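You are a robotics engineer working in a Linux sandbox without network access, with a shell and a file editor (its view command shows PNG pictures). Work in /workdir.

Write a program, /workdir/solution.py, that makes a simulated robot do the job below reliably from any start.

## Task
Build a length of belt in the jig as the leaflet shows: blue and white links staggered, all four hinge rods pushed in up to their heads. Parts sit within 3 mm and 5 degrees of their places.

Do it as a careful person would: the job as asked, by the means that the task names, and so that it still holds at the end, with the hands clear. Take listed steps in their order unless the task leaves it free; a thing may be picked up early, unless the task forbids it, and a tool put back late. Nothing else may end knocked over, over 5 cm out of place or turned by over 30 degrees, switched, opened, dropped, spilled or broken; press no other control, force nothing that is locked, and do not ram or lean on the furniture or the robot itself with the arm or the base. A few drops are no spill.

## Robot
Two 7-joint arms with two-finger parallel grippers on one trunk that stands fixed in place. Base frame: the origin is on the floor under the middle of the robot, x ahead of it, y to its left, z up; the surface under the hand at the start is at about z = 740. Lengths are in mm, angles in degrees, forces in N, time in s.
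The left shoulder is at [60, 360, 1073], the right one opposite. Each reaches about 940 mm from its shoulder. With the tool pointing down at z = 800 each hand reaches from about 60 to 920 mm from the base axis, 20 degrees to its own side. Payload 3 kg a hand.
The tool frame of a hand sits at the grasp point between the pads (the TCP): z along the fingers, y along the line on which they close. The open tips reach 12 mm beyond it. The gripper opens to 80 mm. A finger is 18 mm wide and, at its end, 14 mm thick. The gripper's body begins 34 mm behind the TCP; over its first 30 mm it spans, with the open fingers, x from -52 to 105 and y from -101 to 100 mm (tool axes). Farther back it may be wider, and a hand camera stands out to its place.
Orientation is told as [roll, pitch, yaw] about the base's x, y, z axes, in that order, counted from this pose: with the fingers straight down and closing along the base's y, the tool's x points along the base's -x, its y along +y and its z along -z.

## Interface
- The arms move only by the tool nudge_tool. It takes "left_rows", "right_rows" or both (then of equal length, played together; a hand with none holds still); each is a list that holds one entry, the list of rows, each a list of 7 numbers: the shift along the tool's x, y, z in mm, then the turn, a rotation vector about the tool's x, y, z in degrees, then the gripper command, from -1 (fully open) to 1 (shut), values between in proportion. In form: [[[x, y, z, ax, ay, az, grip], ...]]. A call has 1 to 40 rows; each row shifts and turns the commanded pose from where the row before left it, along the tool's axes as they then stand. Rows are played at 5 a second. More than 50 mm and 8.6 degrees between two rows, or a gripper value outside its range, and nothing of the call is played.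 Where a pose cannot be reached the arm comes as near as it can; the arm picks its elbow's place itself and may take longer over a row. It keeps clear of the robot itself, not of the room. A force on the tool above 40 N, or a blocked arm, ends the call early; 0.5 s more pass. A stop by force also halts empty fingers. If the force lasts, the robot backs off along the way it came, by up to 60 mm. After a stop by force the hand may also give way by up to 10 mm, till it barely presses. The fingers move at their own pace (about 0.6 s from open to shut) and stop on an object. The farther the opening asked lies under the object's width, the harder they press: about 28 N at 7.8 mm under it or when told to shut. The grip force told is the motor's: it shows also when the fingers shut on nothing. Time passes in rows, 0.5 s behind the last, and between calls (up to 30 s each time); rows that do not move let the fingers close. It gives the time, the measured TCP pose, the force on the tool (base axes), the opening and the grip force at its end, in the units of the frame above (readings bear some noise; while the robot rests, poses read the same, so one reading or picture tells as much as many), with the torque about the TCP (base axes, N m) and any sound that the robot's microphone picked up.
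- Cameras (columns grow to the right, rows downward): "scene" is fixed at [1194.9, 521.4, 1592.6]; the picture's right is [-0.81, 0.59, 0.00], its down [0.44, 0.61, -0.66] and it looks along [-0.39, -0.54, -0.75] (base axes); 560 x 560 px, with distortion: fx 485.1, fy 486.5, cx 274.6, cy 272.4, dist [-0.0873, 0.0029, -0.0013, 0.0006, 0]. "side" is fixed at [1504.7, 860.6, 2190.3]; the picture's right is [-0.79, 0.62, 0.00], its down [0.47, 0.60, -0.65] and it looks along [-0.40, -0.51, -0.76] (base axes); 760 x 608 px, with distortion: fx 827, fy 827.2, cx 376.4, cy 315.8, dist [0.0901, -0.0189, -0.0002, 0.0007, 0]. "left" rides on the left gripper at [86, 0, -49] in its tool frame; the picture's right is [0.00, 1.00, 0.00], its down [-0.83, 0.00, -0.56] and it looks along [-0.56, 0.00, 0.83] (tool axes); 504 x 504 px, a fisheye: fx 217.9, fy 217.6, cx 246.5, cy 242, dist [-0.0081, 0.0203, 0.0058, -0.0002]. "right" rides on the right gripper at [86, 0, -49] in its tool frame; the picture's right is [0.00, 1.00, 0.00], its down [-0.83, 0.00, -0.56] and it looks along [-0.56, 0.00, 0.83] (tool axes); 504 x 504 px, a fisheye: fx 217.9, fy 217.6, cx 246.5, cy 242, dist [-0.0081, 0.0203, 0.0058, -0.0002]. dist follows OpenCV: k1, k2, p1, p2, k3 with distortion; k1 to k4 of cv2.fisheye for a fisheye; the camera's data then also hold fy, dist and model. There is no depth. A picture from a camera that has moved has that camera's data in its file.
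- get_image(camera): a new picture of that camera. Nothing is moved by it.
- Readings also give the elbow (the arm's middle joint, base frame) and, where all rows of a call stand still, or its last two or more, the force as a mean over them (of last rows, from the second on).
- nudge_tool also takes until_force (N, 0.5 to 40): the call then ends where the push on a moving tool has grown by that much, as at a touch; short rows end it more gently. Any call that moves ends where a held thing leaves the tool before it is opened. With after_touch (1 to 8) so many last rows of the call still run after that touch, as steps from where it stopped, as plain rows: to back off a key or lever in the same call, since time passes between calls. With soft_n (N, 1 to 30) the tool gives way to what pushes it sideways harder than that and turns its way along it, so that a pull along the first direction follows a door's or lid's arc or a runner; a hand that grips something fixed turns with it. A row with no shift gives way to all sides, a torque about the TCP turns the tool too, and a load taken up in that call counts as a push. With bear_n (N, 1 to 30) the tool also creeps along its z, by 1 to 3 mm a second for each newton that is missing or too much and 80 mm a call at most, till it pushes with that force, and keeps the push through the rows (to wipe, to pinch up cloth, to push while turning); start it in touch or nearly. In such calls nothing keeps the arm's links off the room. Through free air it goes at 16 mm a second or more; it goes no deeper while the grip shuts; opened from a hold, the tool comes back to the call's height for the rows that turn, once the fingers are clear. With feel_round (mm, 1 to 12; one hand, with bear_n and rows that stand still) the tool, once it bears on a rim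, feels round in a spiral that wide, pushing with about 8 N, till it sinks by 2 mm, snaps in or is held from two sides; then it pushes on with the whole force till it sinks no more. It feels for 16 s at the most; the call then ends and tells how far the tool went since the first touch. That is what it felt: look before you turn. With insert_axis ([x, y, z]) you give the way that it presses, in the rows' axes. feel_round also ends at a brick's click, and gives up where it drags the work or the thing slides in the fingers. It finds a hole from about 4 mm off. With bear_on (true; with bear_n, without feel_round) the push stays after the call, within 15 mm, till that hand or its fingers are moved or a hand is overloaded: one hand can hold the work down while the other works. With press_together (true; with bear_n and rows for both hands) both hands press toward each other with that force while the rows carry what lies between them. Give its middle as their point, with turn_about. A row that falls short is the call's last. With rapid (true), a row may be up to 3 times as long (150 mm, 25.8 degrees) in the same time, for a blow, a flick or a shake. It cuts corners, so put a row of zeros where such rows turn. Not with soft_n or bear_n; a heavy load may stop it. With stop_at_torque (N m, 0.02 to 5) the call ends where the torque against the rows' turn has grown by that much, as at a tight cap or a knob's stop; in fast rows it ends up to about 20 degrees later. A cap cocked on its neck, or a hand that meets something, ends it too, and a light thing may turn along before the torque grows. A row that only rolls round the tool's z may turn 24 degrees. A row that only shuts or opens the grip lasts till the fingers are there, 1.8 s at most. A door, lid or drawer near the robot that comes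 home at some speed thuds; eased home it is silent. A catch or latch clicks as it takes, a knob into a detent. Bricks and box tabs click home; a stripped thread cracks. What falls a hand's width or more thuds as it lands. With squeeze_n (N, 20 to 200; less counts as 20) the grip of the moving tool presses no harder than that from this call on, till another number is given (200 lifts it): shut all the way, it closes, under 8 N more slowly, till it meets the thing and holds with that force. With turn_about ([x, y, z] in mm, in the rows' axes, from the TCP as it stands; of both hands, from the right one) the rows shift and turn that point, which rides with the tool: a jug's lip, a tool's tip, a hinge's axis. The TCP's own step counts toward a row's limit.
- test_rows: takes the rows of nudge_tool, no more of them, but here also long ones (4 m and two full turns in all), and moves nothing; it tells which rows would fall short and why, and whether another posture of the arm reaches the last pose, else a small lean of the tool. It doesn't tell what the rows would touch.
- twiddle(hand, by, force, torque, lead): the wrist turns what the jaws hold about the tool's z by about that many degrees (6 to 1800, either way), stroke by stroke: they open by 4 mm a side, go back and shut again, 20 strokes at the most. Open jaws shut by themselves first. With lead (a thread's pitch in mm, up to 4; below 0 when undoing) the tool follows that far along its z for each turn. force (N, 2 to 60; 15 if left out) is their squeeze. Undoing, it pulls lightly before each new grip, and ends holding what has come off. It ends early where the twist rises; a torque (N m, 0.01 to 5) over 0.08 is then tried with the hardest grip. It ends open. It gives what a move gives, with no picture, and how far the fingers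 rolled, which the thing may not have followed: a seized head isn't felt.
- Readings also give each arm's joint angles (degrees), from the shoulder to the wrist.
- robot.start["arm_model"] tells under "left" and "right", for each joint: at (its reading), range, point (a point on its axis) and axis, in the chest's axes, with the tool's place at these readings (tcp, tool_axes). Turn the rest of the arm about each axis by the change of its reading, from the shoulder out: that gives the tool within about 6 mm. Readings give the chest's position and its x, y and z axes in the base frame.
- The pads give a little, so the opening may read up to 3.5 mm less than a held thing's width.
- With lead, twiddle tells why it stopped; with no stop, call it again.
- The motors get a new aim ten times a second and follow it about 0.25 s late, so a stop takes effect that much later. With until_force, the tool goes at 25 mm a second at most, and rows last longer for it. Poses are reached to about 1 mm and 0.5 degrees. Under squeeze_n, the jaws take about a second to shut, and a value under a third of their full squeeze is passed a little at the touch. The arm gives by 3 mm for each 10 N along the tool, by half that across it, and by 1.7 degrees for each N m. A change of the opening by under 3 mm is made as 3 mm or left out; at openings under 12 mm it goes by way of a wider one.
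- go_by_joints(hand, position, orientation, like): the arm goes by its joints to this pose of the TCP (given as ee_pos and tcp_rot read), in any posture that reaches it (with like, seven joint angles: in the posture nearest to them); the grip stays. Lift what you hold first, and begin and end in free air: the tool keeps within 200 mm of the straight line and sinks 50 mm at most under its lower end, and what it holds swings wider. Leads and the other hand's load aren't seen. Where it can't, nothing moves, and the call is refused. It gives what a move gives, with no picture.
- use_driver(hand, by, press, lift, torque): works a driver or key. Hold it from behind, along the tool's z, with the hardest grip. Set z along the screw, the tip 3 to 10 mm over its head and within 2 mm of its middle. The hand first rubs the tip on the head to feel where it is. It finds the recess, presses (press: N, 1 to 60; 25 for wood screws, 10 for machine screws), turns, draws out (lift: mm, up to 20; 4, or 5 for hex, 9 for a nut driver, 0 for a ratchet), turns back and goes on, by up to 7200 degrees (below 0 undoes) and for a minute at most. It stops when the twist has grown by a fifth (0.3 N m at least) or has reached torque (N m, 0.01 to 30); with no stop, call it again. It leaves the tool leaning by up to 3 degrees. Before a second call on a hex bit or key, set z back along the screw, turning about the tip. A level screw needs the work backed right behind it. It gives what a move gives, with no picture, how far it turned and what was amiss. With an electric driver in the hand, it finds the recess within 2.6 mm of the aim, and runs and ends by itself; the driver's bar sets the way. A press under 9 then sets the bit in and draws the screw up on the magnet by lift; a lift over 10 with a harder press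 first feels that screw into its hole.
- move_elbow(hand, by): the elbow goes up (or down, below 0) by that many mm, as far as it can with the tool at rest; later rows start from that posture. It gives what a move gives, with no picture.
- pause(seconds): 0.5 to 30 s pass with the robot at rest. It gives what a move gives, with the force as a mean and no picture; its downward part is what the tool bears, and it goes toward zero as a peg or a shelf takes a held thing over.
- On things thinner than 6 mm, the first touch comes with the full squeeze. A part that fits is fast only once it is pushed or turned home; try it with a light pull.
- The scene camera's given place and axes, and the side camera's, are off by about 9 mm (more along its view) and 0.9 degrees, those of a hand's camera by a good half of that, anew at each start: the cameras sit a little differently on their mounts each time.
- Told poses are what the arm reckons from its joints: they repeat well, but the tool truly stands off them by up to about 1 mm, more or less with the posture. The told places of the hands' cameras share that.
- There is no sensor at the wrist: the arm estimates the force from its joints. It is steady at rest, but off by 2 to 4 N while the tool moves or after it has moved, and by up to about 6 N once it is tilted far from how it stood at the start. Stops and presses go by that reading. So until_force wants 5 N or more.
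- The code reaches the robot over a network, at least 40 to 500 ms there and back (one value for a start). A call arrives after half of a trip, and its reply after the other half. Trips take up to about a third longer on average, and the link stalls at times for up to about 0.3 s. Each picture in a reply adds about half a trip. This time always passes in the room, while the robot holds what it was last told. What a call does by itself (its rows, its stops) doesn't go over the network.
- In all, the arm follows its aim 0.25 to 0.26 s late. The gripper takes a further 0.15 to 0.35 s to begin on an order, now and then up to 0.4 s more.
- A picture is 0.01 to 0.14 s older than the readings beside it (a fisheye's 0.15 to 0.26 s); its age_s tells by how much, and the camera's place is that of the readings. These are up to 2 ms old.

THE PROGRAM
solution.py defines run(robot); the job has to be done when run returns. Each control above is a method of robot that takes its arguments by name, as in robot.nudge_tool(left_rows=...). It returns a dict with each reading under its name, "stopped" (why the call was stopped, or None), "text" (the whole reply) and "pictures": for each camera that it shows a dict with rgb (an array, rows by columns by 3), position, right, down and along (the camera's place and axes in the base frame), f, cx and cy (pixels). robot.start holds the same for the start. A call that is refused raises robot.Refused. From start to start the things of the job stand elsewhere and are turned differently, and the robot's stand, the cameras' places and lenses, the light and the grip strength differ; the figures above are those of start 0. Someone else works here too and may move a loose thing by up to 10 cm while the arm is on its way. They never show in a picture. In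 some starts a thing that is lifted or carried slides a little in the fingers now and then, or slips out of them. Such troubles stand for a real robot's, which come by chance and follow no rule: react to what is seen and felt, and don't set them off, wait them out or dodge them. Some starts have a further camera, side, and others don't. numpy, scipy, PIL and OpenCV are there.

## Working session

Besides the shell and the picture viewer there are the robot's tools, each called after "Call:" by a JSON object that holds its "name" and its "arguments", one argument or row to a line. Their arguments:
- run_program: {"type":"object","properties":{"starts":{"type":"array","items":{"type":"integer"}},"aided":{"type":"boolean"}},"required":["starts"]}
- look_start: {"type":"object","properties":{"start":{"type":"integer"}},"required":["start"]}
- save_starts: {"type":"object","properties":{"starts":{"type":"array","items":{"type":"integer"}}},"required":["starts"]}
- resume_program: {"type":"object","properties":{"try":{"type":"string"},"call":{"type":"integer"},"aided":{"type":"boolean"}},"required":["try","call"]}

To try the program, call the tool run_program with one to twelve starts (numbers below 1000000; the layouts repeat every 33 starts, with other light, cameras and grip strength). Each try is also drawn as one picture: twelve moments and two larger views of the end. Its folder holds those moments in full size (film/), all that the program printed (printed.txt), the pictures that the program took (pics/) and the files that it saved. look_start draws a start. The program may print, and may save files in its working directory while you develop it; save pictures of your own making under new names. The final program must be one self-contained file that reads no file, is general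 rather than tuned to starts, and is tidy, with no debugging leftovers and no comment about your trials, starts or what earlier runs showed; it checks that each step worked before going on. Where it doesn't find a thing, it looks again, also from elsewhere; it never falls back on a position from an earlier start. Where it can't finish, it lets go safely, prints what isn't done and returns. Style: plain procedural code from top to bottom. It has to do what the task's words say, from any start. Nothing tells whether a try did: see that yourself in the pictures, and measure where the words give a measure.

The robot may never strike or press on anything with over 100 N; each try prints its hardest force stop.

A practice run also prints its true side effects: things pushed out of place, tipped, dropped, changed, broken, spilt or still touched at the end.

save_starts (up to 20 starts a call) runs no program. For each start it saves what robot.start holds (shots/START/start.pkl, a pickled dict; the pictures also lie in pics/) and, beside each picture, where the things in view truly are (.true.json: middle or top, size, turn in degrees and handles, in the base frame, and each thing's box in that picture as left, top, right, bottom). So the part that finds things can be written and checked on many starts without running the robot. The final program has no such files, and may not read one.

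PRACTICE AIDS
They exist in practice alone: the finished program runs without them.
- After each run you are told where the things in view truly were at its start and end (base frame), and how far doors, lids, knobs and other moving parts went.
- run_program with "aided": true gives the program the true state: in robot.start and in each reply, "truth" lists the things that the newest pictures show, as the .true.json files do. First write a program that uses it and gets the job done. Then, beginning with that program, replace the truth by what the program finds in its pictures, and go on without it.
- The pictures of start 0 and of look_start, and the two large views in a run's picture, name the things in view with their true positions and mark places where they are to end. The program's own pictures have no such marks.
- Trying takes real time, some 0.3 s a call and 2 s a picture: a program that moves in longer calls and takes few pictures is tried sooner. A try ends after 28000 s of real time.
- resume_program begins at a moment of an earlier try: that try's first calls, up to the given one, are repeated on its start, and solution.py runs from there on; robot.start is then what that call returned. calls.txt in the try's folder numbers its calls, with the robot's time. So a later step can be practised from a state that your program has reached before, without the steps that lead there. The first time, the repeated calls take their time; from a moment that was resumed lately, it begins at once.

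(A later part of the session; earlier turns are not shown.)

Call:
{"name": "run_program", "arguments": {
  "starts": [401,404,407,409,412,415,418,420,423,425,427,432]
}}

```text
start 401: the program ran to its end; ended at 700 s after 465 calls; force stops 0; side effects: none; picture: runs/031_start401/film.png
truly, at the start (base frame, mm): long belt link middle [440.0, -3.0, 754.0], turned -84.0 degrees; short belt link middle [452.0, 372.0, 754.0], turned 119.0 degrees; long belt link middle [446.0, 223.0, 754.0], turned 142.0 degrees; short belt link middle [682.0, 287.0, 754.0], turned -152.0 degrees; long belt link middle [715.0, 423.0, 754.0], turned -104.0 degrees; short belt link middle [488.0, 104.0, 754.0], turned -141.0 degrees; long belt link middle [733.0, -112.0, 754.0], turned -161.0 degrees; short belt link middle [773.0, 191.0, 754.0], turned -69.0 degrees; hinge rod middle [490.0, -251.0, 759.0], turned -103.0 degrees; hinge rod middle [524.0, -258.0, 759.0], turned -103.0 degrees; hinge rod middle [557.0, -266.0, 759.0], turned -103.0 degrees; hinge rod middle [590.0, -273.0, 759.0], turned -103.0 degrees; rod rest middle [542.0, -256.0, 750.0], turned -103.0 degrees
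truly, at the end (base frame, mm): long belt link middle [583.0, 56.0, 784.0], turned -90.0 degrees; short belt link middle [697.0, 81.0, 784.0], turned 90.0 degrees; long belt link middle [697.0, 6.0, 784.0], turned 91.0 degrees; short belt link middle [583.0, -19.0, 784.0], turned 91.0 degrees; long belt link middle [621.0, 6.0, 784.0], turned 90.0 degrees; short belt link middle [620.0, 81.0, 784.0], turned 90.0 degrees; long belt link middle [659.0, 56.0, 784.0], turned -90.0 degrees; short belt link middle [659.0, -19.0, 784.0], turned -90.0 degrees; hinge rod middle [716.0, 23.0, 776.0], turned -89.0 degrees; hinge rod middle [678.0, 23.0, 776.0], turned -90.0 degrees; hinge rod middle [640.0, 23.0, 776.0], turned -90.0 degrees; hinge rod middle [602.0, 23.0, 776.0], turned -90.0 degrees; rod rest middle [542.0, -256.0, 750.0], turned -103.0 degrees

start 404: the program ran to its end; ended at 781 s after 487 calls; force stops 0; side effects: none; picture: runs/031_start404/film.png
truly, at the start (base frame, mm): long belt link middle [700.0, -260.0, 754.0], turned -13.0 degrees; short belt link middle [834.0, -279.0, 754.0], turned 56.0 degrees; long belt link middle [701.0, -372.0, 754.0], turned -145.0 degrees; short belt link middle [564.0, -265.0, 754.0], turned 55.0 degrees; long belt link middle [555.0, -154.0, 754.0], turned 87.0 degrees; short belt link middle [756.0, -157.0, 754.0], turned 67.0 degrees; long belt link middle [766.0, 206.0, 754.0], turned 165.0 degrees; short belt link middle [646.0, -152.0, 754.0], turned -169.0 degrees; hinge rod middle [840.0, 418.0, 759.0], turned 113.0 degrees; hinge rod middle [809.0, 405.0, 759.0], turned 113.0 degrees; hinge rod middle [778.0, 391.0, 759.0], turned 113.0 degrees; hinge rod middle [747.0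, 378.0, 759.0], turned 113.0 degrees; belt leaflet middle [396.0, 81.0, 873.0], turned 87.0 degrees
truly, at the end (base frame, mm): long belt link middle [691.0, -6.0, 784.0], turned -90.0 degrees; short belt link middle [653.0, -31.0, 784.0], turned 90.0 degrees; long belt link middle [767.0, -6.0, 784.0], turned -90.0 degrees; short belt link middle [691.0, 69.0, 784.0], turned 90.0 degrees; long belt link middle [653.0, 44.0, 784.0], turned 90.0 degrees; short belt link middle [729.0, -31.0, 784.0], turned 90.0 degrees; long belt link middle [729.0, 44.0, 784.0], turned -90.0 degrees; short belt link middle [767.0, 69.0, 784.0], turned -90.0 degrees; hinge rod middle [634.0, 27.0, 776.0], turned 90.0 degrees; hinge rod middle [672.0, 28.0, 776.0], turned 90.0 degrees; hinge rod middle [710.0, 27.0, 776.0], turned 90.0 degrees; hinge rod middle [748.0, 27.0, 776.0], turned 90.0 degrees

start 407: the program ran to its end; ended at 803 s after 487 calls; force stops 0; side effects: none; picture: runs/031_start407/film.png
truly, at the start (base frame, mm): long belt link middle [386.0, 235.0, 754.0], turned 160.0 degrees; short belt link middle [401.0, 133.0, 754.0], turned 174.0 degrees; long belt link middle [556.0, 152.0, 754.0], turned -83.0 degrees; short belt link middle [549.0, 408.0, 754.0], turned -151.0 degrees; long belt link middle [696.0, 134.0, 754.0], turned 16.0 degrees; short belt link middle [495.0, 315.0, 754.0], turned -44.0 degrees; long belt link middle [432.0, -151.0, 754.0], turned -154.0 degrees; short belt link middle [633.0, -188.0, 754.0], turned -76.0 degrees; hinge rod middle [459.0, -321.0, 759.0], turned -116.0 degrees; hinge rod middle [490.0, -336.0, 759.0], turned -116.0 degrees; hinge rod middle [520.0, -351.0, 759.0], turned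 -116.0 degrees; hinge rod middle [551.0, -366.0, 759.0], turned -116.0 degrees; rod rest middle [508.0, -338.0, 750.0], turned -116.0 degrees; belt leaflet middle [889.0, 26.0, 873.0], turned -90.0 degrees
truly, at the end (base frame, mm): long belt link middle [647.0, -44.0, 784.0], turned 91.0 degrees; short belt link middle [571.0, 31.0, 784.0], turned 90.0 degrees; long belt link middle [571.0, -44.0, 784.0], turned -90.0 degrees; short belt link middle [609.0, -69.0, 784.0], turned 91.0 degrees; long belt link middle [533.0, 6.0, 784.0], turned -90.0 degrees; short belt link middle [646.0, 31.0, 784.0], turned -90.0 degrees; long belt link middle [609.0, 6.0, 784.0], turned 90.0 degrees; short belt link middle [533.0, -69.0, 784.0], turned -90.0 degrees; hinge rod middle [666.0, -27.0, 776.0], turned -89.0 degrees; hinge rod middle [628.0, -27.0, 776.0], turned -90.0 degrees; hinge rod middle [590.0, -28.0, 776.0], turned -90.0 degrees; hinge rod middle [552.0, -27.0, 776.0], turned -90.0 degrees; rod rest middle [508.0, -338.0, 750.0], turned -116.0 degrees

start 409: the program ran to its end; ended at 798 s after 480 calls; force stops 0; side effects: none; picture: runs/031_start409/film.png
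truly, at the start (base frame, mm): long belt link middle [688.0, 415.0, 754.0], turned -156.0 degrees; short belt link middle [516.0, 284.0, 754.0], turned -65.0 degrees; long belt link middle [705.0, 153.0, 754.0], turned 25.0 degrees; short belt link middle [586.0, 167.0, 754.0], turned 10.0 degrees; long belt link middle [522.0, -40.0, 754.0], turned -180.0 degrees; short belt link middle [702.0, 259.0, 754.0], turned 123.0 degrees; long belt link middle [430.0, -286.0, 754.0], turned -13.0 degrees; short belt link middle [757.0, -200.0, 754.0], turned 83.0 degrees; hinge rod middle [631.0, -338.0, 759.0], turned -99.0 degrees; hinge rod middle [665.0, -344.0, 759.0], turned -99.0 degrees; hinge rod middle [698.0, -349.0, 759.0], turned -99.0 degrees; hinge rod middle [732.0, -354.0, 759.0], turned -99.0 degrees; rod rest middle [683.0, -340.0, 750.0], turned -99.0 degrees
truly, at the end (base frame, mm): long belt link middle [709.0, 6.0, 784.0], turned 90.0 degrees; short belt link middle [747.0, 31.0, 784.0], turned -90.0 degrees; long belt link middle [672.0, -44.0, 784.0], turned -90.0 degrees; short belt link middle [633.0, -69.0, 784.0], turned -89.0 degrees; long belt link middle [632.0, 6.0, 784.0], turned -90.0 degrees; short belt link middle [709.0, -69.0, 784.0], turned 90.0 degrees; long belt link middle [747.0, -44.0, 784.0], turned -90.0 degrees; short belt link middle [670.0, 31.0, 784.0], turned 90.0 degrees; hinge rod middle [652.0, -27.0, 776.0], turned -90.0 degrees; hinge rod middle [690.0, -27.0, 776.0], turned -90.0 degrees; hinge rod middle [728.0, -27.0, 776.0], turned -90.0 degrees; hinge rod middle [767.0, -27.0, 776.0], turned -90.0 degrees; rod rest middle [683.0, -340.0, 750.0], turned -99.0 degrees

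start 412: the program ran to its end; ended at 791 s after 499 calls; force stops 0; side effects: none; picture: runs/031_start412/film.png
truly, at the start (base frame, mm): long belt link middle [802.0, -168.0, 754.0], turned 92.0 degrees; short belt link middle [875.0, -376.0, 754.0], turned 64.0 degrees; long belt link middle [504.0, -307.0, 754.0], turned -77.0 degrees; short belt link middle [800.0, -288.0, 754.0], turned -95.0 degrees; long belt link middle [654.0, -151.0, 754.0], turned 2.0 degrees; short belt link middle [876.0, -43.0, 754.0], turned -94.0 degrees; long belt link middle [549.0, 432.0, 754.0], turned -97.0 degrees; short belt link middle [767.0, 181.0, 754.0], turned 105.0 degrees; hinge rod middle [873.0, 374.0, 759.0], turned 93.0 degrees; hinge rod middle [839.0, 372.0, 759.0], turned 93.0 degrees; hinge rod middle [805.0, 370.0, 759.0], turned 93.0 degrees; hinge rod middle [771.0, 368.0, 759.0], turned 93.0 degrees; belt leaflet middle [425.0, 10.0, 873.0], turned 83.0 degrees
truly, at the end (base frame, mm): long belt link middle [692.0, -6.0, 784.0], turned 90.0 degrees; short belt link middle [653.0, -31.0, 784.0], turned 90.0 degrees; long belt link middle [653.0, 44.0, 784.0], turned -89.0 degrees; short belt link middle [692.0, 69.0, 784.0], turned -90.0 degrees; long belt link middle [729.0, 44.0, 784.0], turned 90.0 degrees; short belt link middle [730.0, -31.0, 784.0], turned 90.0 degrees; long belt link middle [768.0, -6.0, 784.0], turned -90.0 degrees; short belt link middle [767.0, 69.0, 784.0], turned 91.0 degrees; hinge rod middle [634.0, 27.0, 776.0], turned 91.0 degrees; hinge rod middle [672.0, 28.0, 776.0], turned 90.0 degrees; hinge rod middle [710.0, 27.0, 776.0], turned 90.0 degrees; hinge rod middle [748.0, 27.0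, 776.0], turned 91.0 degrees

start 415: the program ran to its end; ended at 796 s after 488 calls; force stops 0; side effects: none; picture: runs/031_start415/film.png
truly, at the start (base frame, mm): long belt link middle [739.0, 337.0, 754.0], turned -62.0 degrees; short belt link middle [605.0, 174.0, 754.0], turned -2.0 degrees; long belt link middle [538.0, 22.0, 754.0], turned 176.0 degrees; short belt link middle [583.0, 340.0, 754.0], turned 70.0 degrees; long belt link middle [727.0, 116.0, 754.0], turned -151.0 degrees; short belt link middle [805.0, 217.0, 754.0], turned 45.0 degrees; long belt link middle [574.0, -110.0, 754.0], turned 94.0 degrees; short belt link middle [882.0, -485.0, 754.0], turned 64.0 degrees; hinge rod middle [527.0, -363.0, 759.0], turned -113.0 degrees; hinge rod middle [559.0, -376.0, 759.0], turned -113.0 degrees; hinge rod middle [590.0, -389.0, 759.0], turned -113.0 degrees; hinge rod middle [621.0, -402.0, 759.0], turned -113.0 degrees; rod rest middle [577.0, -377.0, 750.0], turned -113.0 degrees
truly, at the end (base frame, mm): long belt link middle [797.0, -94.0, 784.0], turned -89.0 degrees; short belt link middle [682.0, -119.0, 784.0], turned -90.0 degrees; long belt link middle [720.0, -94.0, 784.0], turned 90.0 degrees; short belt link middle [720.0, -19.0, 784.0], turned -90.0 degrees; long belt link middle [758.0, -44.0, 784.0], turned -90.0 degrees; short belt link middle [796.0, -19.0, 784.0], turned -90.0 degrees; long belt link middle [682.0, -44.0, 784.0], turned 90.0 degrees; short belt link middle [759.0, -119.0, 784.0], turned 91.0 degrees; hinge rod middle [816.0, -77.0, 776.0], turned -89.0 degrees; hinge rod middle [739.0, -77.0, 776.0], turned -90.0 degrees; hinge rod middle [701.0, -77.0, 776.0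], turned -90.0 degrees; hinge rod middle [778.0, -77.0, 776.0], turned -90.0 degrees; rod rest middle [577.0, -377.0, 750.0], turned -113.0 degrees

start 418: the program ran to its end; ended at 707 s after 458 calls; force stops 0; side effects: none; picture: runs/031_start418/film.png
truly, at the start (base frame, mm): long belt link middle [497.0, 143.0, 754.0], turned 133.0 degrees; short belt link middle [702.0, 315.0, 754.0], turned -156.0 degrees; long belt link middle [667.0, 193.0, 754.0], turned -71.0 degrees; short belt link middle [625.0, 469.0, 754.0], turned 66.0 degrees; long belt link middle [546.0, 289.0, 754.0], turned -92.0 degrees; short belt link middle [919.0, 287.0, 754.0], turned -38.0 degrees; long belt link middle [459.0, -168.0, 754.0], turned -66.0 degrees; short belt link middle [470.0, 21.0, 754.0], turned 77.0 degrees; hinge rod middle [618.0, -316.0, 759.0], turned -96.0 degrees; hinge rod middle [652.0, -320.0, 759.0], turned -96.0 degrees; hinge rod middle [685.0, -324.0, 759.0], turned -96.0 degrees; hinge rod middle [719.0, -327.0, 759.0], turned -96.0 degrees; rod rest middle [669.0, -316.0, 750.0], turned -96.0 degrees
truly, at the end (base frame, mm): long belt link middle [621.0, 6.0, 784.0], turned 90.0 degrees; short belt link middle [621.0, 81.0, 784.0], turned 90.0 degrees; long belt link middle [583.0, 56.0, 784.0], turned -89.0 degrees; short belt link middle [583.0, -19.0, 784.0], turned -90.0 degrees; long belt link middle [697.0, 6.0, 784.0], turned -90.0 degrees; short belt link middle [696.0, 81.0, 784.0], turned -90.0 degrees; long belt link middle [659.0, 56.0, 784.0], turned -90.0 degrees; short belt link middle [659.0, -19.0, 784.0], turned 91.0 degrees; hinge rod middle [602.0, 23.0, 776.0], turned -90.0 degrees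; hinge rod middle [640.0, 23.0, 776.0], turned -90.0 degrees; hinge rod middle [678.0, 23.0, 776.0], turned -90.0 degrees; hinge rod middle [716.0, 23.0, 776.0], turned -90.0 degrees; rod rest middle [669.0, -316.0, 750.0], turned -96.0 degrees

start 420: the program ran to its end; ended at 785 s after 495 calls; force stops 0; side effects: none; picture: runs/031_start420/film.png
truly, at the start (base frame, mm): long belt link middle [862.0, -290.0, 754.0], turned 54.0 degrees; short belt link middle [873.0, -142.0, 754.0], turned -91.0 degrees; long belt link middle [843.0, 128.0, 754.0], turned 155.0 degrees; short belt link middle [722.0, -181.0, 754.0], turned -88.0 degrees; long belt link middle [548.0, -146.0, 754.0], turned 14.0 degrees; short belt link middle [528.0, -271.0, 754.0], turned 60.0 degrees; long belt link middle [425.0, 302.0, 754.0], turned 105.0 degrees; short belt link middle [849.0, 224.0, 754.0], turned -140.0 degrees; hinge rod middle [717.0, 377.0, 759.0], turned 99.0 degrees; hinge rod middle [684.0, 371.0, 759.0], turned 99.0 degrees; hinge rod middle [650.0, 366.0, 759.0], turned 99.0 degrees; hinge rod middle [617.0, 361.0, 759.0], turned 99.0 degrees; belt leaflet middle [353.0, -60.0, 873.0], turned 88.0 degrees; rod rest middle [668.0, 363.0, 750.0], turned 99.0 degrees
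truly, at the end (base frame, mm): long belt link middle [603.0, 44.0, 784.0], turned 90.0 degrees; short belt link middle [641.0, 69.0, 784.0], turned -90.0 degrees; long belt link middle [641.0, -6.0, 784.0], turned 90.0 degrees; short belt link middle [717.0, 69.0, 784.0], turned -89.0 degrees; long belt link middle [717.0, -6.0, 784.0], turned 90.0 degrees; short belt link middle [679.0, -31.0, 784.0], turned 90.0 degrees; long belt link middle [679.0, 44.0, 784.0], turned 90.0 degrees; short belt link middle [603.0, -31.0, 784.0], turned 90.0 degrees; hinge rod middle [584.0, 27.0, 776.0], turned 90.0 degrees; hinge rod middle [622.0, 27.0, 776.0], turned 90.0 degrees; hinge rod middle [660.0, 27.0, 776.0], turned 90.0 degrees; hinge rod middle [698.0, 27.0, 776.0], turned 90.0 degrees; rod rest middle [668.0, 363.0, 750.0], turned 99.0 degrees

start 423: the program ran to its end; ended at 706 s after 479 calls; force stops 0; side effects: none; picture: runs/031_start423/film.png
truly, at the start (base frame, mm): long belt link middle [544.0, 135.0, 754.0], turned 23.0 degrees; short belt link middle [463.0, 326.0, 754.0], turned 100.0 degrees; long belt link middle [722.0, 486.0, 754.0], turned -35.0 degrees; short belt link middle [555.0, 250.0, 754.0], turned -148.0 degrees; long belt link middle [835.0, 334.0, 754.0], turned 9.0 degrees; short belt link middle [847.0, 473.0, 754.0], turned 9.0 degrees; long belt link middle [638.0, -56.0, 754.0], turned 47.0 degrees; short belt link middle [888.0, 59.0, 754.0], turned 24.0 degrees; hinge rod middle [528.0, -238.0, 759.0], turned -77.0 degrees; hinge rod middle [561.0, -231.0, 759.0], turned -77.0 degrees; hinge rod middle [594.0, -223.0, 759.0], turned -77.0 degrees; hinge rod middle [628.0, -216.0, 759.0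], turned -77.0 degrees; rod rest middle [576.0, -221.0, 750.0], turned -77.0 degrees
truly, at the end (base frame, mm): long belt link middle [682.0, 156.0, 784.0], turned -90.0 degrees; short belt link middle [721.0, 181.0, 784.0], turned 90.0 degrees; long belt link middle [759.0, 156.0, 784.0], turned -90.0 degrees; short belt link middle [682.0, 81.0, 784.0], turned 90.0 degrees; long belt link middle [797.0, 106.0, 784.0], turned -89.0 degrees; short belt link middle [759.0, 81.0, 784.0], turned -89.0 degrees; long belt link middle [721.0, 106.0, 784.0], turned -90.0 degrees; short belt link middle [797.0, 181.0, 784.0], turned 90.0 degrees; hinge rod middle [702.0, 123.0, 776.0], turned -90.0 degrees; hinge rod middle [740.0, 122.0, 776.0], turned -90.0 degrees; hinge rod middle [778.0, 123.0, 776.0], turned -90.0 degrees; hinge rod middle [816.0, 123.0, 776.0], turned -89.0 degrees

start 425: the program ran to its end; ended at 852 s after 570 calls; force stops 0; side effects: none; picture: runs/031_start425/film.png
truly, at the start (base frame, mm): long belt link middle [549.0, 23.0, 754.0], turned 122.0 degrees; short belt link middle [632.0, 379.0, 754.0], turned 49.0 degrees; long belt link middle [297.0, 358.0, 754.0], turned -140.0 degrees; short belt link middle [425.0, 211.0, 754.0], turned -2.0 degrees; long belt link middle [482.0, 452.0, 754.0], turned -162.0 degrees; short belt link middle [721.0, 394.0, 754.0], turned 41.0 degrees; long belt link middle [785.0, -256.0, 754.0], turned 54.0 degrees; short belt link middle [411.0, 33.0, 754.0], turned -23.0 degrees; hinge rod middle [460.0, -192.0, 759.0], turned -84.0 degrees; hinge rod middle [493.0, -189.0, 759.0], turned -84.0 degrees; hinge rod middle [527.0, -185.0, 759.0], turned -84.0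 degrees; hinge rod middle [561.0, -182.0, 759.0], turned -84.0 degrees; rod rest middle [510.0, -181.0, 750.0], turned -84.0 degrees; belt leaflet middle [905.0, 71.0, 873.0], turned -90.0 degrees
truly, at the end (base frame, mm): long belt link middle [533.0, 206.0, 784.0], turned 90.0 degrees; short belt link middle [571.0, 231.0, 784.0], turned -90.0 degrees; long belt link middle [571.0, 156.0, 784.0], turned -90.0 degrees; short belt link middle [647.0, 231.0, 784.0], turned -90.0 degrees; long belt link middle [609.0, 206.0, 784.0], turned -90.0 degrees; short belt link middle [609.0, 131.0, 784.0], turned -90.0 degrees; long belt link middle [647.0, 156.0, 784.0], turned 91.0 degrees; short belt link middle [533.0, 131.0, 784.0], turned 90.0 degrees; hinge rod middle [666.0, 173.0, 776.0], turned -89.0 degrees; hinge rod middle [628.0, 173.0, 776.0], turned -90.0 degrees; hinge rod middle [552.0, 173.0, 776.0], turned -90.0 degrees; hinge rod middle [590.0, 173.0, 776.0], turned -90.0 degrees

start 427: the program ran to its end; ended at 1355 s after 892 calls; force stops 11, the hardest at 45 N; side effects: none; picture: runs/031_start427/film.png
truly, at the start (base frame, mm): long belt link middle [753.0, -303.0, 754.0], turned -164.0 degrees; short belt link middle [736.0, -430.0, 754.0], turned 1.0 degrees; long belt link middle [671.0, -554.0, 754.0], turned -93.0 degrees; short belt link middle [590.0, -301.0, 754.0], turned -139.0 degrees; long belt link middle [556.0, -160.0, 754.0], turned -99.0 degrees; short belt link middle [885.0, -232.0, 754.0], turned -170.0 degrees; long belt link middle [765.0, 35.0, 754.0], turned -179.0 degrees; short belt link middle [470.0, 147.0, 754.0], turned -163.0 degrees; hinge rod middle [820.0, 230.0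, 759.0], turned 127.0 degrees; hinge rod middle [793.0, 209.0, 759.0], turned 127.0 degrees; hinge rod middle [766.0, 189.0, 759.0], turned 127.0 degrees; hinge rod middle [739.0, 168.0, 759.0], turned 127.0 degrees; belt leaflet middle [399.0, -171.0, 873.0], turned 92.0 degrees; rod rest middle [783.0, 194.0, 750.0], turned 127.0 degrees
truly, at the end (base frame, mm): long belt link middle [729.0, -106.0, 784.0], turned -90.0 degrees; short belt link middle [729.0, -181.0, 784.0], turned 90.0 degrees; long belt link middle [692.0, -156.0, 784.0], turned -90.0 degrees; short belt link middle [768.0, -81.0, 784.0], turned -90.0 degrees; long belt link middle [767.0, -156.0, 784.0], turned 90.0 degrees; short belt link middle [653.0, -181.0, 784.0], turned 90.0 degrees; long belt link middle [653.0, -106.0, 784.0], turned -89.0 degrees; short belt link middle [692.0, -81.0, 784.0], turned 90.0 degrees; hinge rod middle [634.0, -123.0, 776.0], turned 91.0 degrees; hinge rod middle [672.0, -123.0, 776.0], turned 90.0 degrees; hinge rod middle [748.0, -122.0, 776.0], turned 90.0 degrees; hinge rod middle [710.0, -123.0, 776.0], turned 90.0 degrees; belt leaflet middle [399.0, -171.0, 873.0], turned 92.0 degrees

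start 432: the program ran to its end; ended at 851 s after 493 calls; force stops 0; side effects: none; picture: runs/031_start432/film.png
truly, at the start (base frame, mm): long belt link middle [504.0, -264.0, 754.0], turned -157.0 degrees; short belt link middle [654.0, -370.0, 754.0], turned 177.0 degrees; long belt link middle [830.0, 102.0, 754.0], turned -29.0 degrees; short belt link middle [776.0, -272.0, 754.0], turned -155.0 degrees; long belt link middle [532.0, -33.0, 754.0], turned 94.0 degrees; short belt link middle [653.0, -125.0, 754.0], turned -68.0 degrees; long belt link middle [615.0, 224.0, 754.0], turned -2.0 degrees; short belt link middle [816.0, -53.0, 754.0], turned 10.0 degrees; hinge rod middle [847.0, 298.0, 759.0], turned 65.0 degrees; hinge rod middle [816.0, 312.0, 759.0], turned 65.0 degrees; hinge rod middle [785.0, 326.0, 759.0], turned 65.0 degrees; hinge rod middle [754.0, 341.0, 759.0], turned 65.0 degrees; belt leaflet middle [372.0, 31.0, 873.0], turned 93.0 degrees; rod rest middle [798.0, 314.0, 750.0], turned 65.0 degrees
truly, at the end (base frame, mm): long belt link middle [603.0, 44.0, 784.0], turned -89.0 degrees; short belt link middle [680.0, -31.0, 784.0], turned 90.0 degrees; long belt link middle [642.0, -6.0, 784.0], turned -90.0 degrees; short belt link middle [641.0, 69.0, 784.0], turned -89.0 degrees; long belt link middle [718.0, -6.0, 784.0], turned 90.0 degrees; short belt link middle [717.0, 69.0, 784.0], turned -90.0 degrees; long belt link middle [680.0, 44.0, 784.0], turned 90.0 degrees; short belt link middle [604.0, -31.0, 784.0], turned -90.0 degrees; hinge rod middle [585.0, 27.0, 776.0], turned 91.0 degrees; hinge rod middle [622.0, 28.0, 776.0], turned 91.0 degrees; hinge rod middle [661.0,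 27.0, 776.0], turned 90.0 degrees; hinge rod middle [699.0, 27.0, 776.0], turned 90.0 degrees
```

```bash
cd /workdir; md5sum solution.py; ls runs | tail -20; ls runs/031_start427; cat runs/031_start427/printed.txt; grep -n -i -E "force|stop" runs/031_start427/calls.txt | head -40
```

```text
8c9f656d3c1f89c2f71ffa7c9972c33b  solution.py
030_start305
030_start307
030_start311
030_start313
030_start315
030_start317
030_start318
030_start32
031_start401
031_start404
031_start407
031_start409
031_start412
031_start415
031_start418
031_start420
031_start423
031_start425
031_start427
031_start432
calls.txt
film
film.png
pics
printed.txt
solution.py
```

View /workdir/runs/031_start427/film.png

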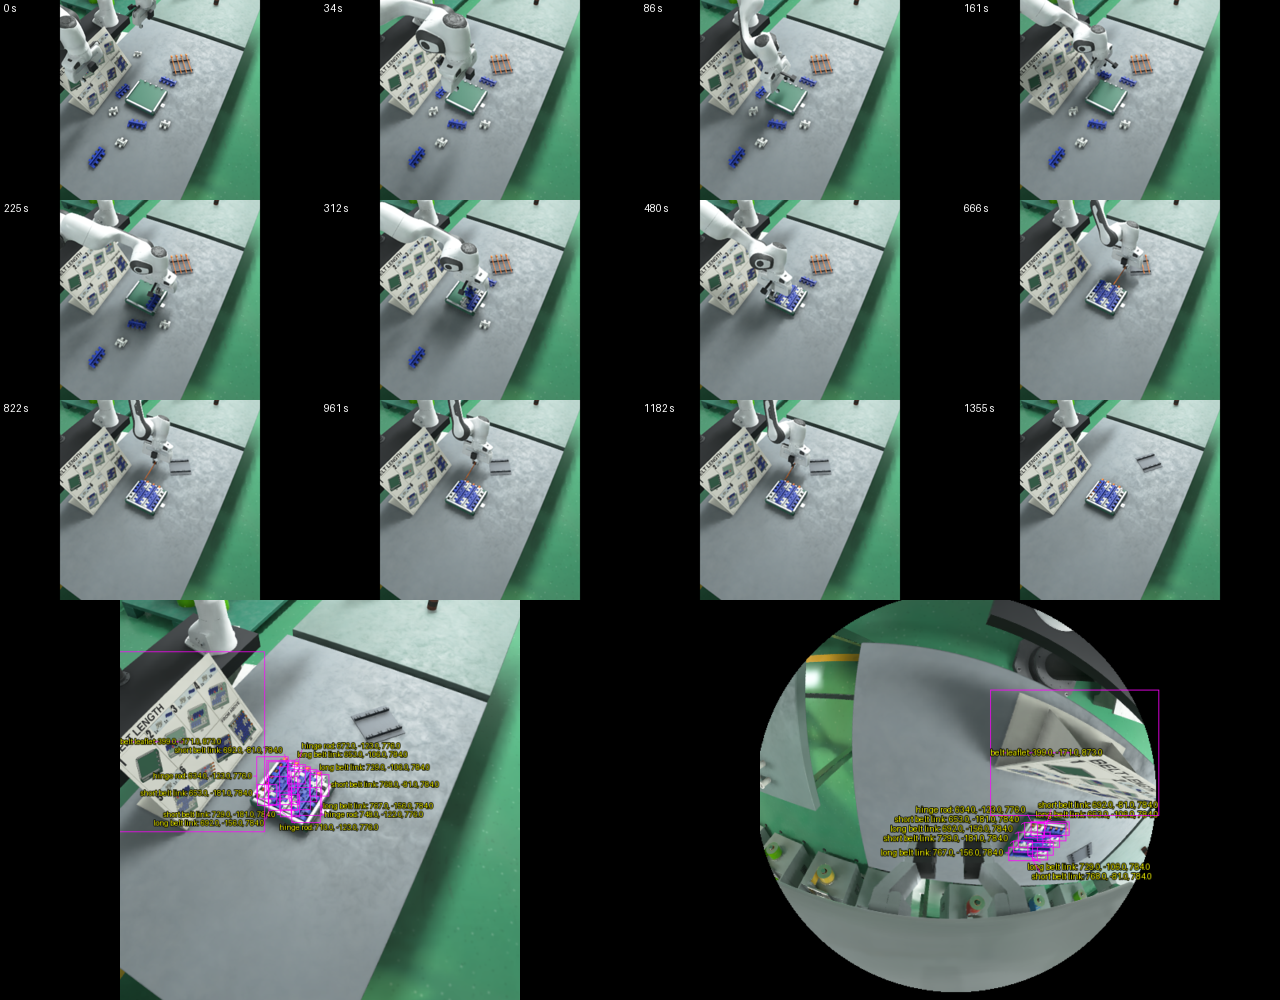

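```bash
cd /workdir; wc -l runs/031_start427/calls.txt; sed -n 470,700p runs/031_start427/calls.txt | cut -c1-220
```

```text
892 runs/031_start427/calls.txt
470 806.2 s nudge_tool
471 807.4 s nudge_tool
472 808.6 s nudge_tool
473 808.9 s get_image
474 810.6 s nudge_tool
475 811.8 s nudge_tool
476 813.0 s nudge_tool
477 814.3 s nudge_tool
478 815.5 s nudge_tool
479 816.8 s nudge_tool
480 818.2 s nudge_tool
481 819.4 s nudge_tool
482 820.7 s nudge_tool
483 822.0 s nudge_tool
484 823.2 s nudge_tool
485 824.7 s nudge_tool
486 826.1 s nudge_tool
487 826.5 s get_image
488 828.2 s nudge_tool
489 829.4 s nudge_tool
490 830.6 s nudge_tool
491 831.9 s nudge_tool
492 833.1 s nudge_tool
493 834.4 s nudge_tool
494 835.8 s nudge_tool
495 837.0 s nudge_tool
496 838.3 s nudge_tool
497 839.5 s nudge_tool
498 840.8 s nudge_tool
499 842.0 s nudge_tool
500 843.5 s nudge_tool
501 844.9 s nudge_tool
502 845.2 s get_image
503 847.0 s nudge_tool
504 848.2 s nudge_tool
505 849.4 s nudge_tool
506 850.6 s nudge_tool
507 851.9 s nudge_tool
508 853.1 s nudge_tool
509 853.4 s get_image
510 855.1 s nudge_tool
511 856.4 s nudge_tool
512 857.6 s nudge_tool
513 858.9 s nudge_tool
514 860.1 s nudge_tool
515 861.3 s nudge_tool
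516 861.6 s get_image
517 863.4 s nudge_tool
518 864.6 s nudge_tool
519 866.0 s nudge_tool
520 866.3 s get_image
521 868.1 s nudge_tool
522 869.3 s nudge_tool
523 870.5 s nudge_tool
524 871.8 s nudge_tool
525 873.0 s nudge_tool
526 874.2 s nudge_tool
527 874.5 s get_image
528 876.2 s nudge_tool
529 877.5 s nudge_tool
530 878.7 s nudge_tool
531 879.9 s nudge_tool
532 881.2 s nudge_tool
533 882.4 s nudge_tool
534 883.8 s nudge_tool
535 885.1 s nudge_tool
536 886.3 s nudge_tool
537 887.6 s nudge_tool
538 888.8 s nudge_tool
539 890.1 s nudge_tool
540 891.6 s nudge_tool
541 893.0 s nudge_tool
542 893.4 s get_image
543 895.2 s nudge_tool
544 896.4 s nudge_tool
545 897.6 s nudge_tool
546 898.9 s nudge_tool
547 900.1 s nudge_tool
548 901.3 s nudge_tool
549 901.7 s get_image
550 903.4 s nudge_tool
551 904.6 s nudge_tool
552 905.8 s nudge_tool
553 907.1 s nudge_tool
554 908.3 s nudge_tool
555 909.6 s nudge_tool
556 911.0 s nudge_tool
557 912.2 s nudge_tool
558 913.5 s nudge_tool
559 914.7 s nudge_tool
560 915.9 s nudge_tool
561 917.2 s nudge_tool
562 918.6 s nudge_tool
563 920.1 s nudge_tool
564 920.4 s get_image
565 922.1 s nudge_tool
566 923.3 s nudge_tool
567 924.5 s nudge_tool
568 925.8 s nudge_tool
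569 927.0 s nudge_tool
570 928.3 s nudge_tool
571 928.6 s get_image
572 930.3 s nudge_tool
573 931.6 s nudge_tool
574 932.8 s nudge_tool
575 934.1 s nudge_tool
576 935.3 s nudge_tool
577 936.5 s nudge_tool
578 938.0 s nudge_tool
579 939.2 s nudge_tool
580 940.5 s nudge_tool
581 941.7 s nudge_tool
582 942.9 s nudge_tool
583 944.2 s nudge_tool
584 945.7 s nudge_tool
585 947.2 s nudge_tool
586 947.5 s get_image
587 949.2 s nudge_tool
588 950.4 s nudge_tool
589 951.7 s nudge_tool
590 952.9 s nudge_tool
591 954.1 s nudge_tool
592 955.4 s nudge_tool
593 955.7 s get_image
594 957.4 s nudge_tool
595 958.6 s nudge_tool
596 959.9 s nudge_tool
597 961.1 s nudge_tool
598 962.3 s nudge_tool
599 963.5 s nudge_tool
600 965.0 s nudge_tool
601 966.2 s nudge_tool
602 967.5 s nudge_tool
603 968.7 s nudge_tool
604 970.0 s nudge_tool
605 971.2 s nudge_tool
606 972.5 s nudge_tool
607 973.9 s nudge_tool
608 974.3 s get_image
609 976.0 s nudge_tool
610 977.2 s nudge_tool
611 978.5 s nudge_tool
612 979.7 s nudge_tool
613 981.0 s nudge_tool
614 982.2 s nudge_tool
615 982.5 s get_image
616 984.3 s nudge_tool
617 985.5 s nudge_tool
618 986.8 s nudge_tool
619 988.0 s nudge_tool
620 989.2 s nudge_tool
621 990.5 s nudge_tool
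622 990.8 s get_image
623 992.6 s nudge_tool
624 994.4 s nudge_tool
625 994.7 s get_image
626 996.4 s nudge_tool
627 997.7 s nudge_tool
628 998.9 s nudge_tool
629 1000.2 s nudge_tool
630 1001.4 s nudge_tool
631 1002.7 s nudge_tool
632 1003.0 s get_image
633 1004.7 s nudge_tool
634 1006.0 s nudge_tool
635 1007.2 s nudge_tool
636 1008.5 s nudge_tool
637 1009.7 s nudge_tool
638 1011.0 s nudge_tool
639 1012.4 s nudge_tool
640 1013.6 s nudge_tool
641 1014.9 s nudge_tool
642 1016.1 s nudge_tool
643 1017.4 s nudge_tool
644 1018.6 s nudge_tool
645 1020.1 s nudge_tool
646 1021.6 s nudge_tool
647 1021.9 s get_image
648 1023.7 s nudge_tool
649 1024.9 s nudge_tool
650 1026.2 s nudge_tool
651 1027.4 s nudge_tool
652 1028.6 s nudge_tool
653 1029.9 s nudge_tool
654 1030.2 s get_image
655 1031.9 s nudge_tool
656 1033.1 s nudge_tool
657 1034.4 s nudge_tool
658 1035.6 s nudge_tool
659 1036.8 s nudge_tool
660 1038.0 s nudge_tool
661 1038.4 s get_image
662 1039.8 s nudge_tool
663 1041.3 s nudge_tool
664 1042.5 s nudge_tool
665 1043.8 s nudge_tool
666 1045.0 s nudge_tool
667 1046.3 s nudge_tool
668 1047.5 s nudge_tool
669 1049.0 s nudge_tool
670 1050.4 s nudge_tool
671 1050.8 s get_image
672 1052.5 s nudge_tool
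673 1053.7 s nudge_tool
674 1055.0 s nudge_tool
675 1056.2 s nudge_tool
676 1057.4 s nudge_tool
677 1058.7 s nudge_tool
678 1059.0 s get_image
679 1060.7 s nudge_tool
680 1062.0 s nudge_tool
681 1063.2 s nudge_tool
682 1064.4 s nudge_tool
683 1065.7 s nudge_tool
684 1067.0 s nudge_tool
685 1067.3 s get_image
686 1068.8 s nudge_tool
687 1069.1 s get_image
688 1070.8 s nudge_tool
689 1072.1 s nudge_tool
690 1073.3 s nudge_tool
691 1074.6 s nudge_tool
692 1075.8 s nudge_tool
693 1077.0 s nudge_tool
694 1078.5 s nudge_tool
695 1079.7 s nudge_tool
696 1081.0 s nudge_tool
697 1082.2 s nudge_tool
698 1083.5 s nudge_tool
699 1084.7 s nudge_tool
700 1086.3 s nudge_tool
```

```bash
cd /workdir; ls dev; wc -l dev/p*.py; ls runs/031_start427/film; ls runs/031_start427/pics | wc -l
```

```text
bak5
bak6
bak7
bak8
bak9
base.py
build.py
f196_0.png
f196_diff.png
f196_hand.png
fit.py
geo.py
h_drop.py
h_move.py
h_over.py
layouts.pkl
mkset.py
mkset2.py
mont.py
off.py
p1_vision.py
p2_arm.py
p3_robot.py
p4_task.py
p9_debug.py
qset.pkl
rodset.pkl
rodset.py
rodview.py
rset.pkl
s193.png
s193b.png
s205.png
show.py
t_awk.py
t_cal.py
t_dbg.py
t_f2.py
t_f3.py
t_f4.py
t_f5.py
t_f6.py
t_fal.py
t_far.py
t_feat.py
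t_find.py
t_fp.py
t_gbj.py
t_grip.py
t_ik.py
t_j.py
t_kin.py
t_leaf.py
t_map.py
t_mock.py
t_ov.py
t_ov2.py
t_ov3.py
t_ov4.py
t_ov5.py
t_over.py
t_p2.py
t_p3.py
t_p4.py
t_plan.py
t_prof.py
t_push.py
t_q.py
t_r.py
t_r2.py
t_r3.py
t_rod.py
t_top.py
t_tr.py
t_wh.py
t_x.py
  537 dev/p1_vision.py
  374 dev/p2_arm.py
  309 dev/p3_robot.py
  467 dev/p4_task.py
   59 dev/p9_debug.py
 1746 total
00_0s.png
01_34s.png
02_86s.png
03_161s.png
04_225s.png
05_312s.png
06_480s.png
07_666s.png
08_822s.png
09_961s.png
10_1182s.png
11_1355s.png
246
```

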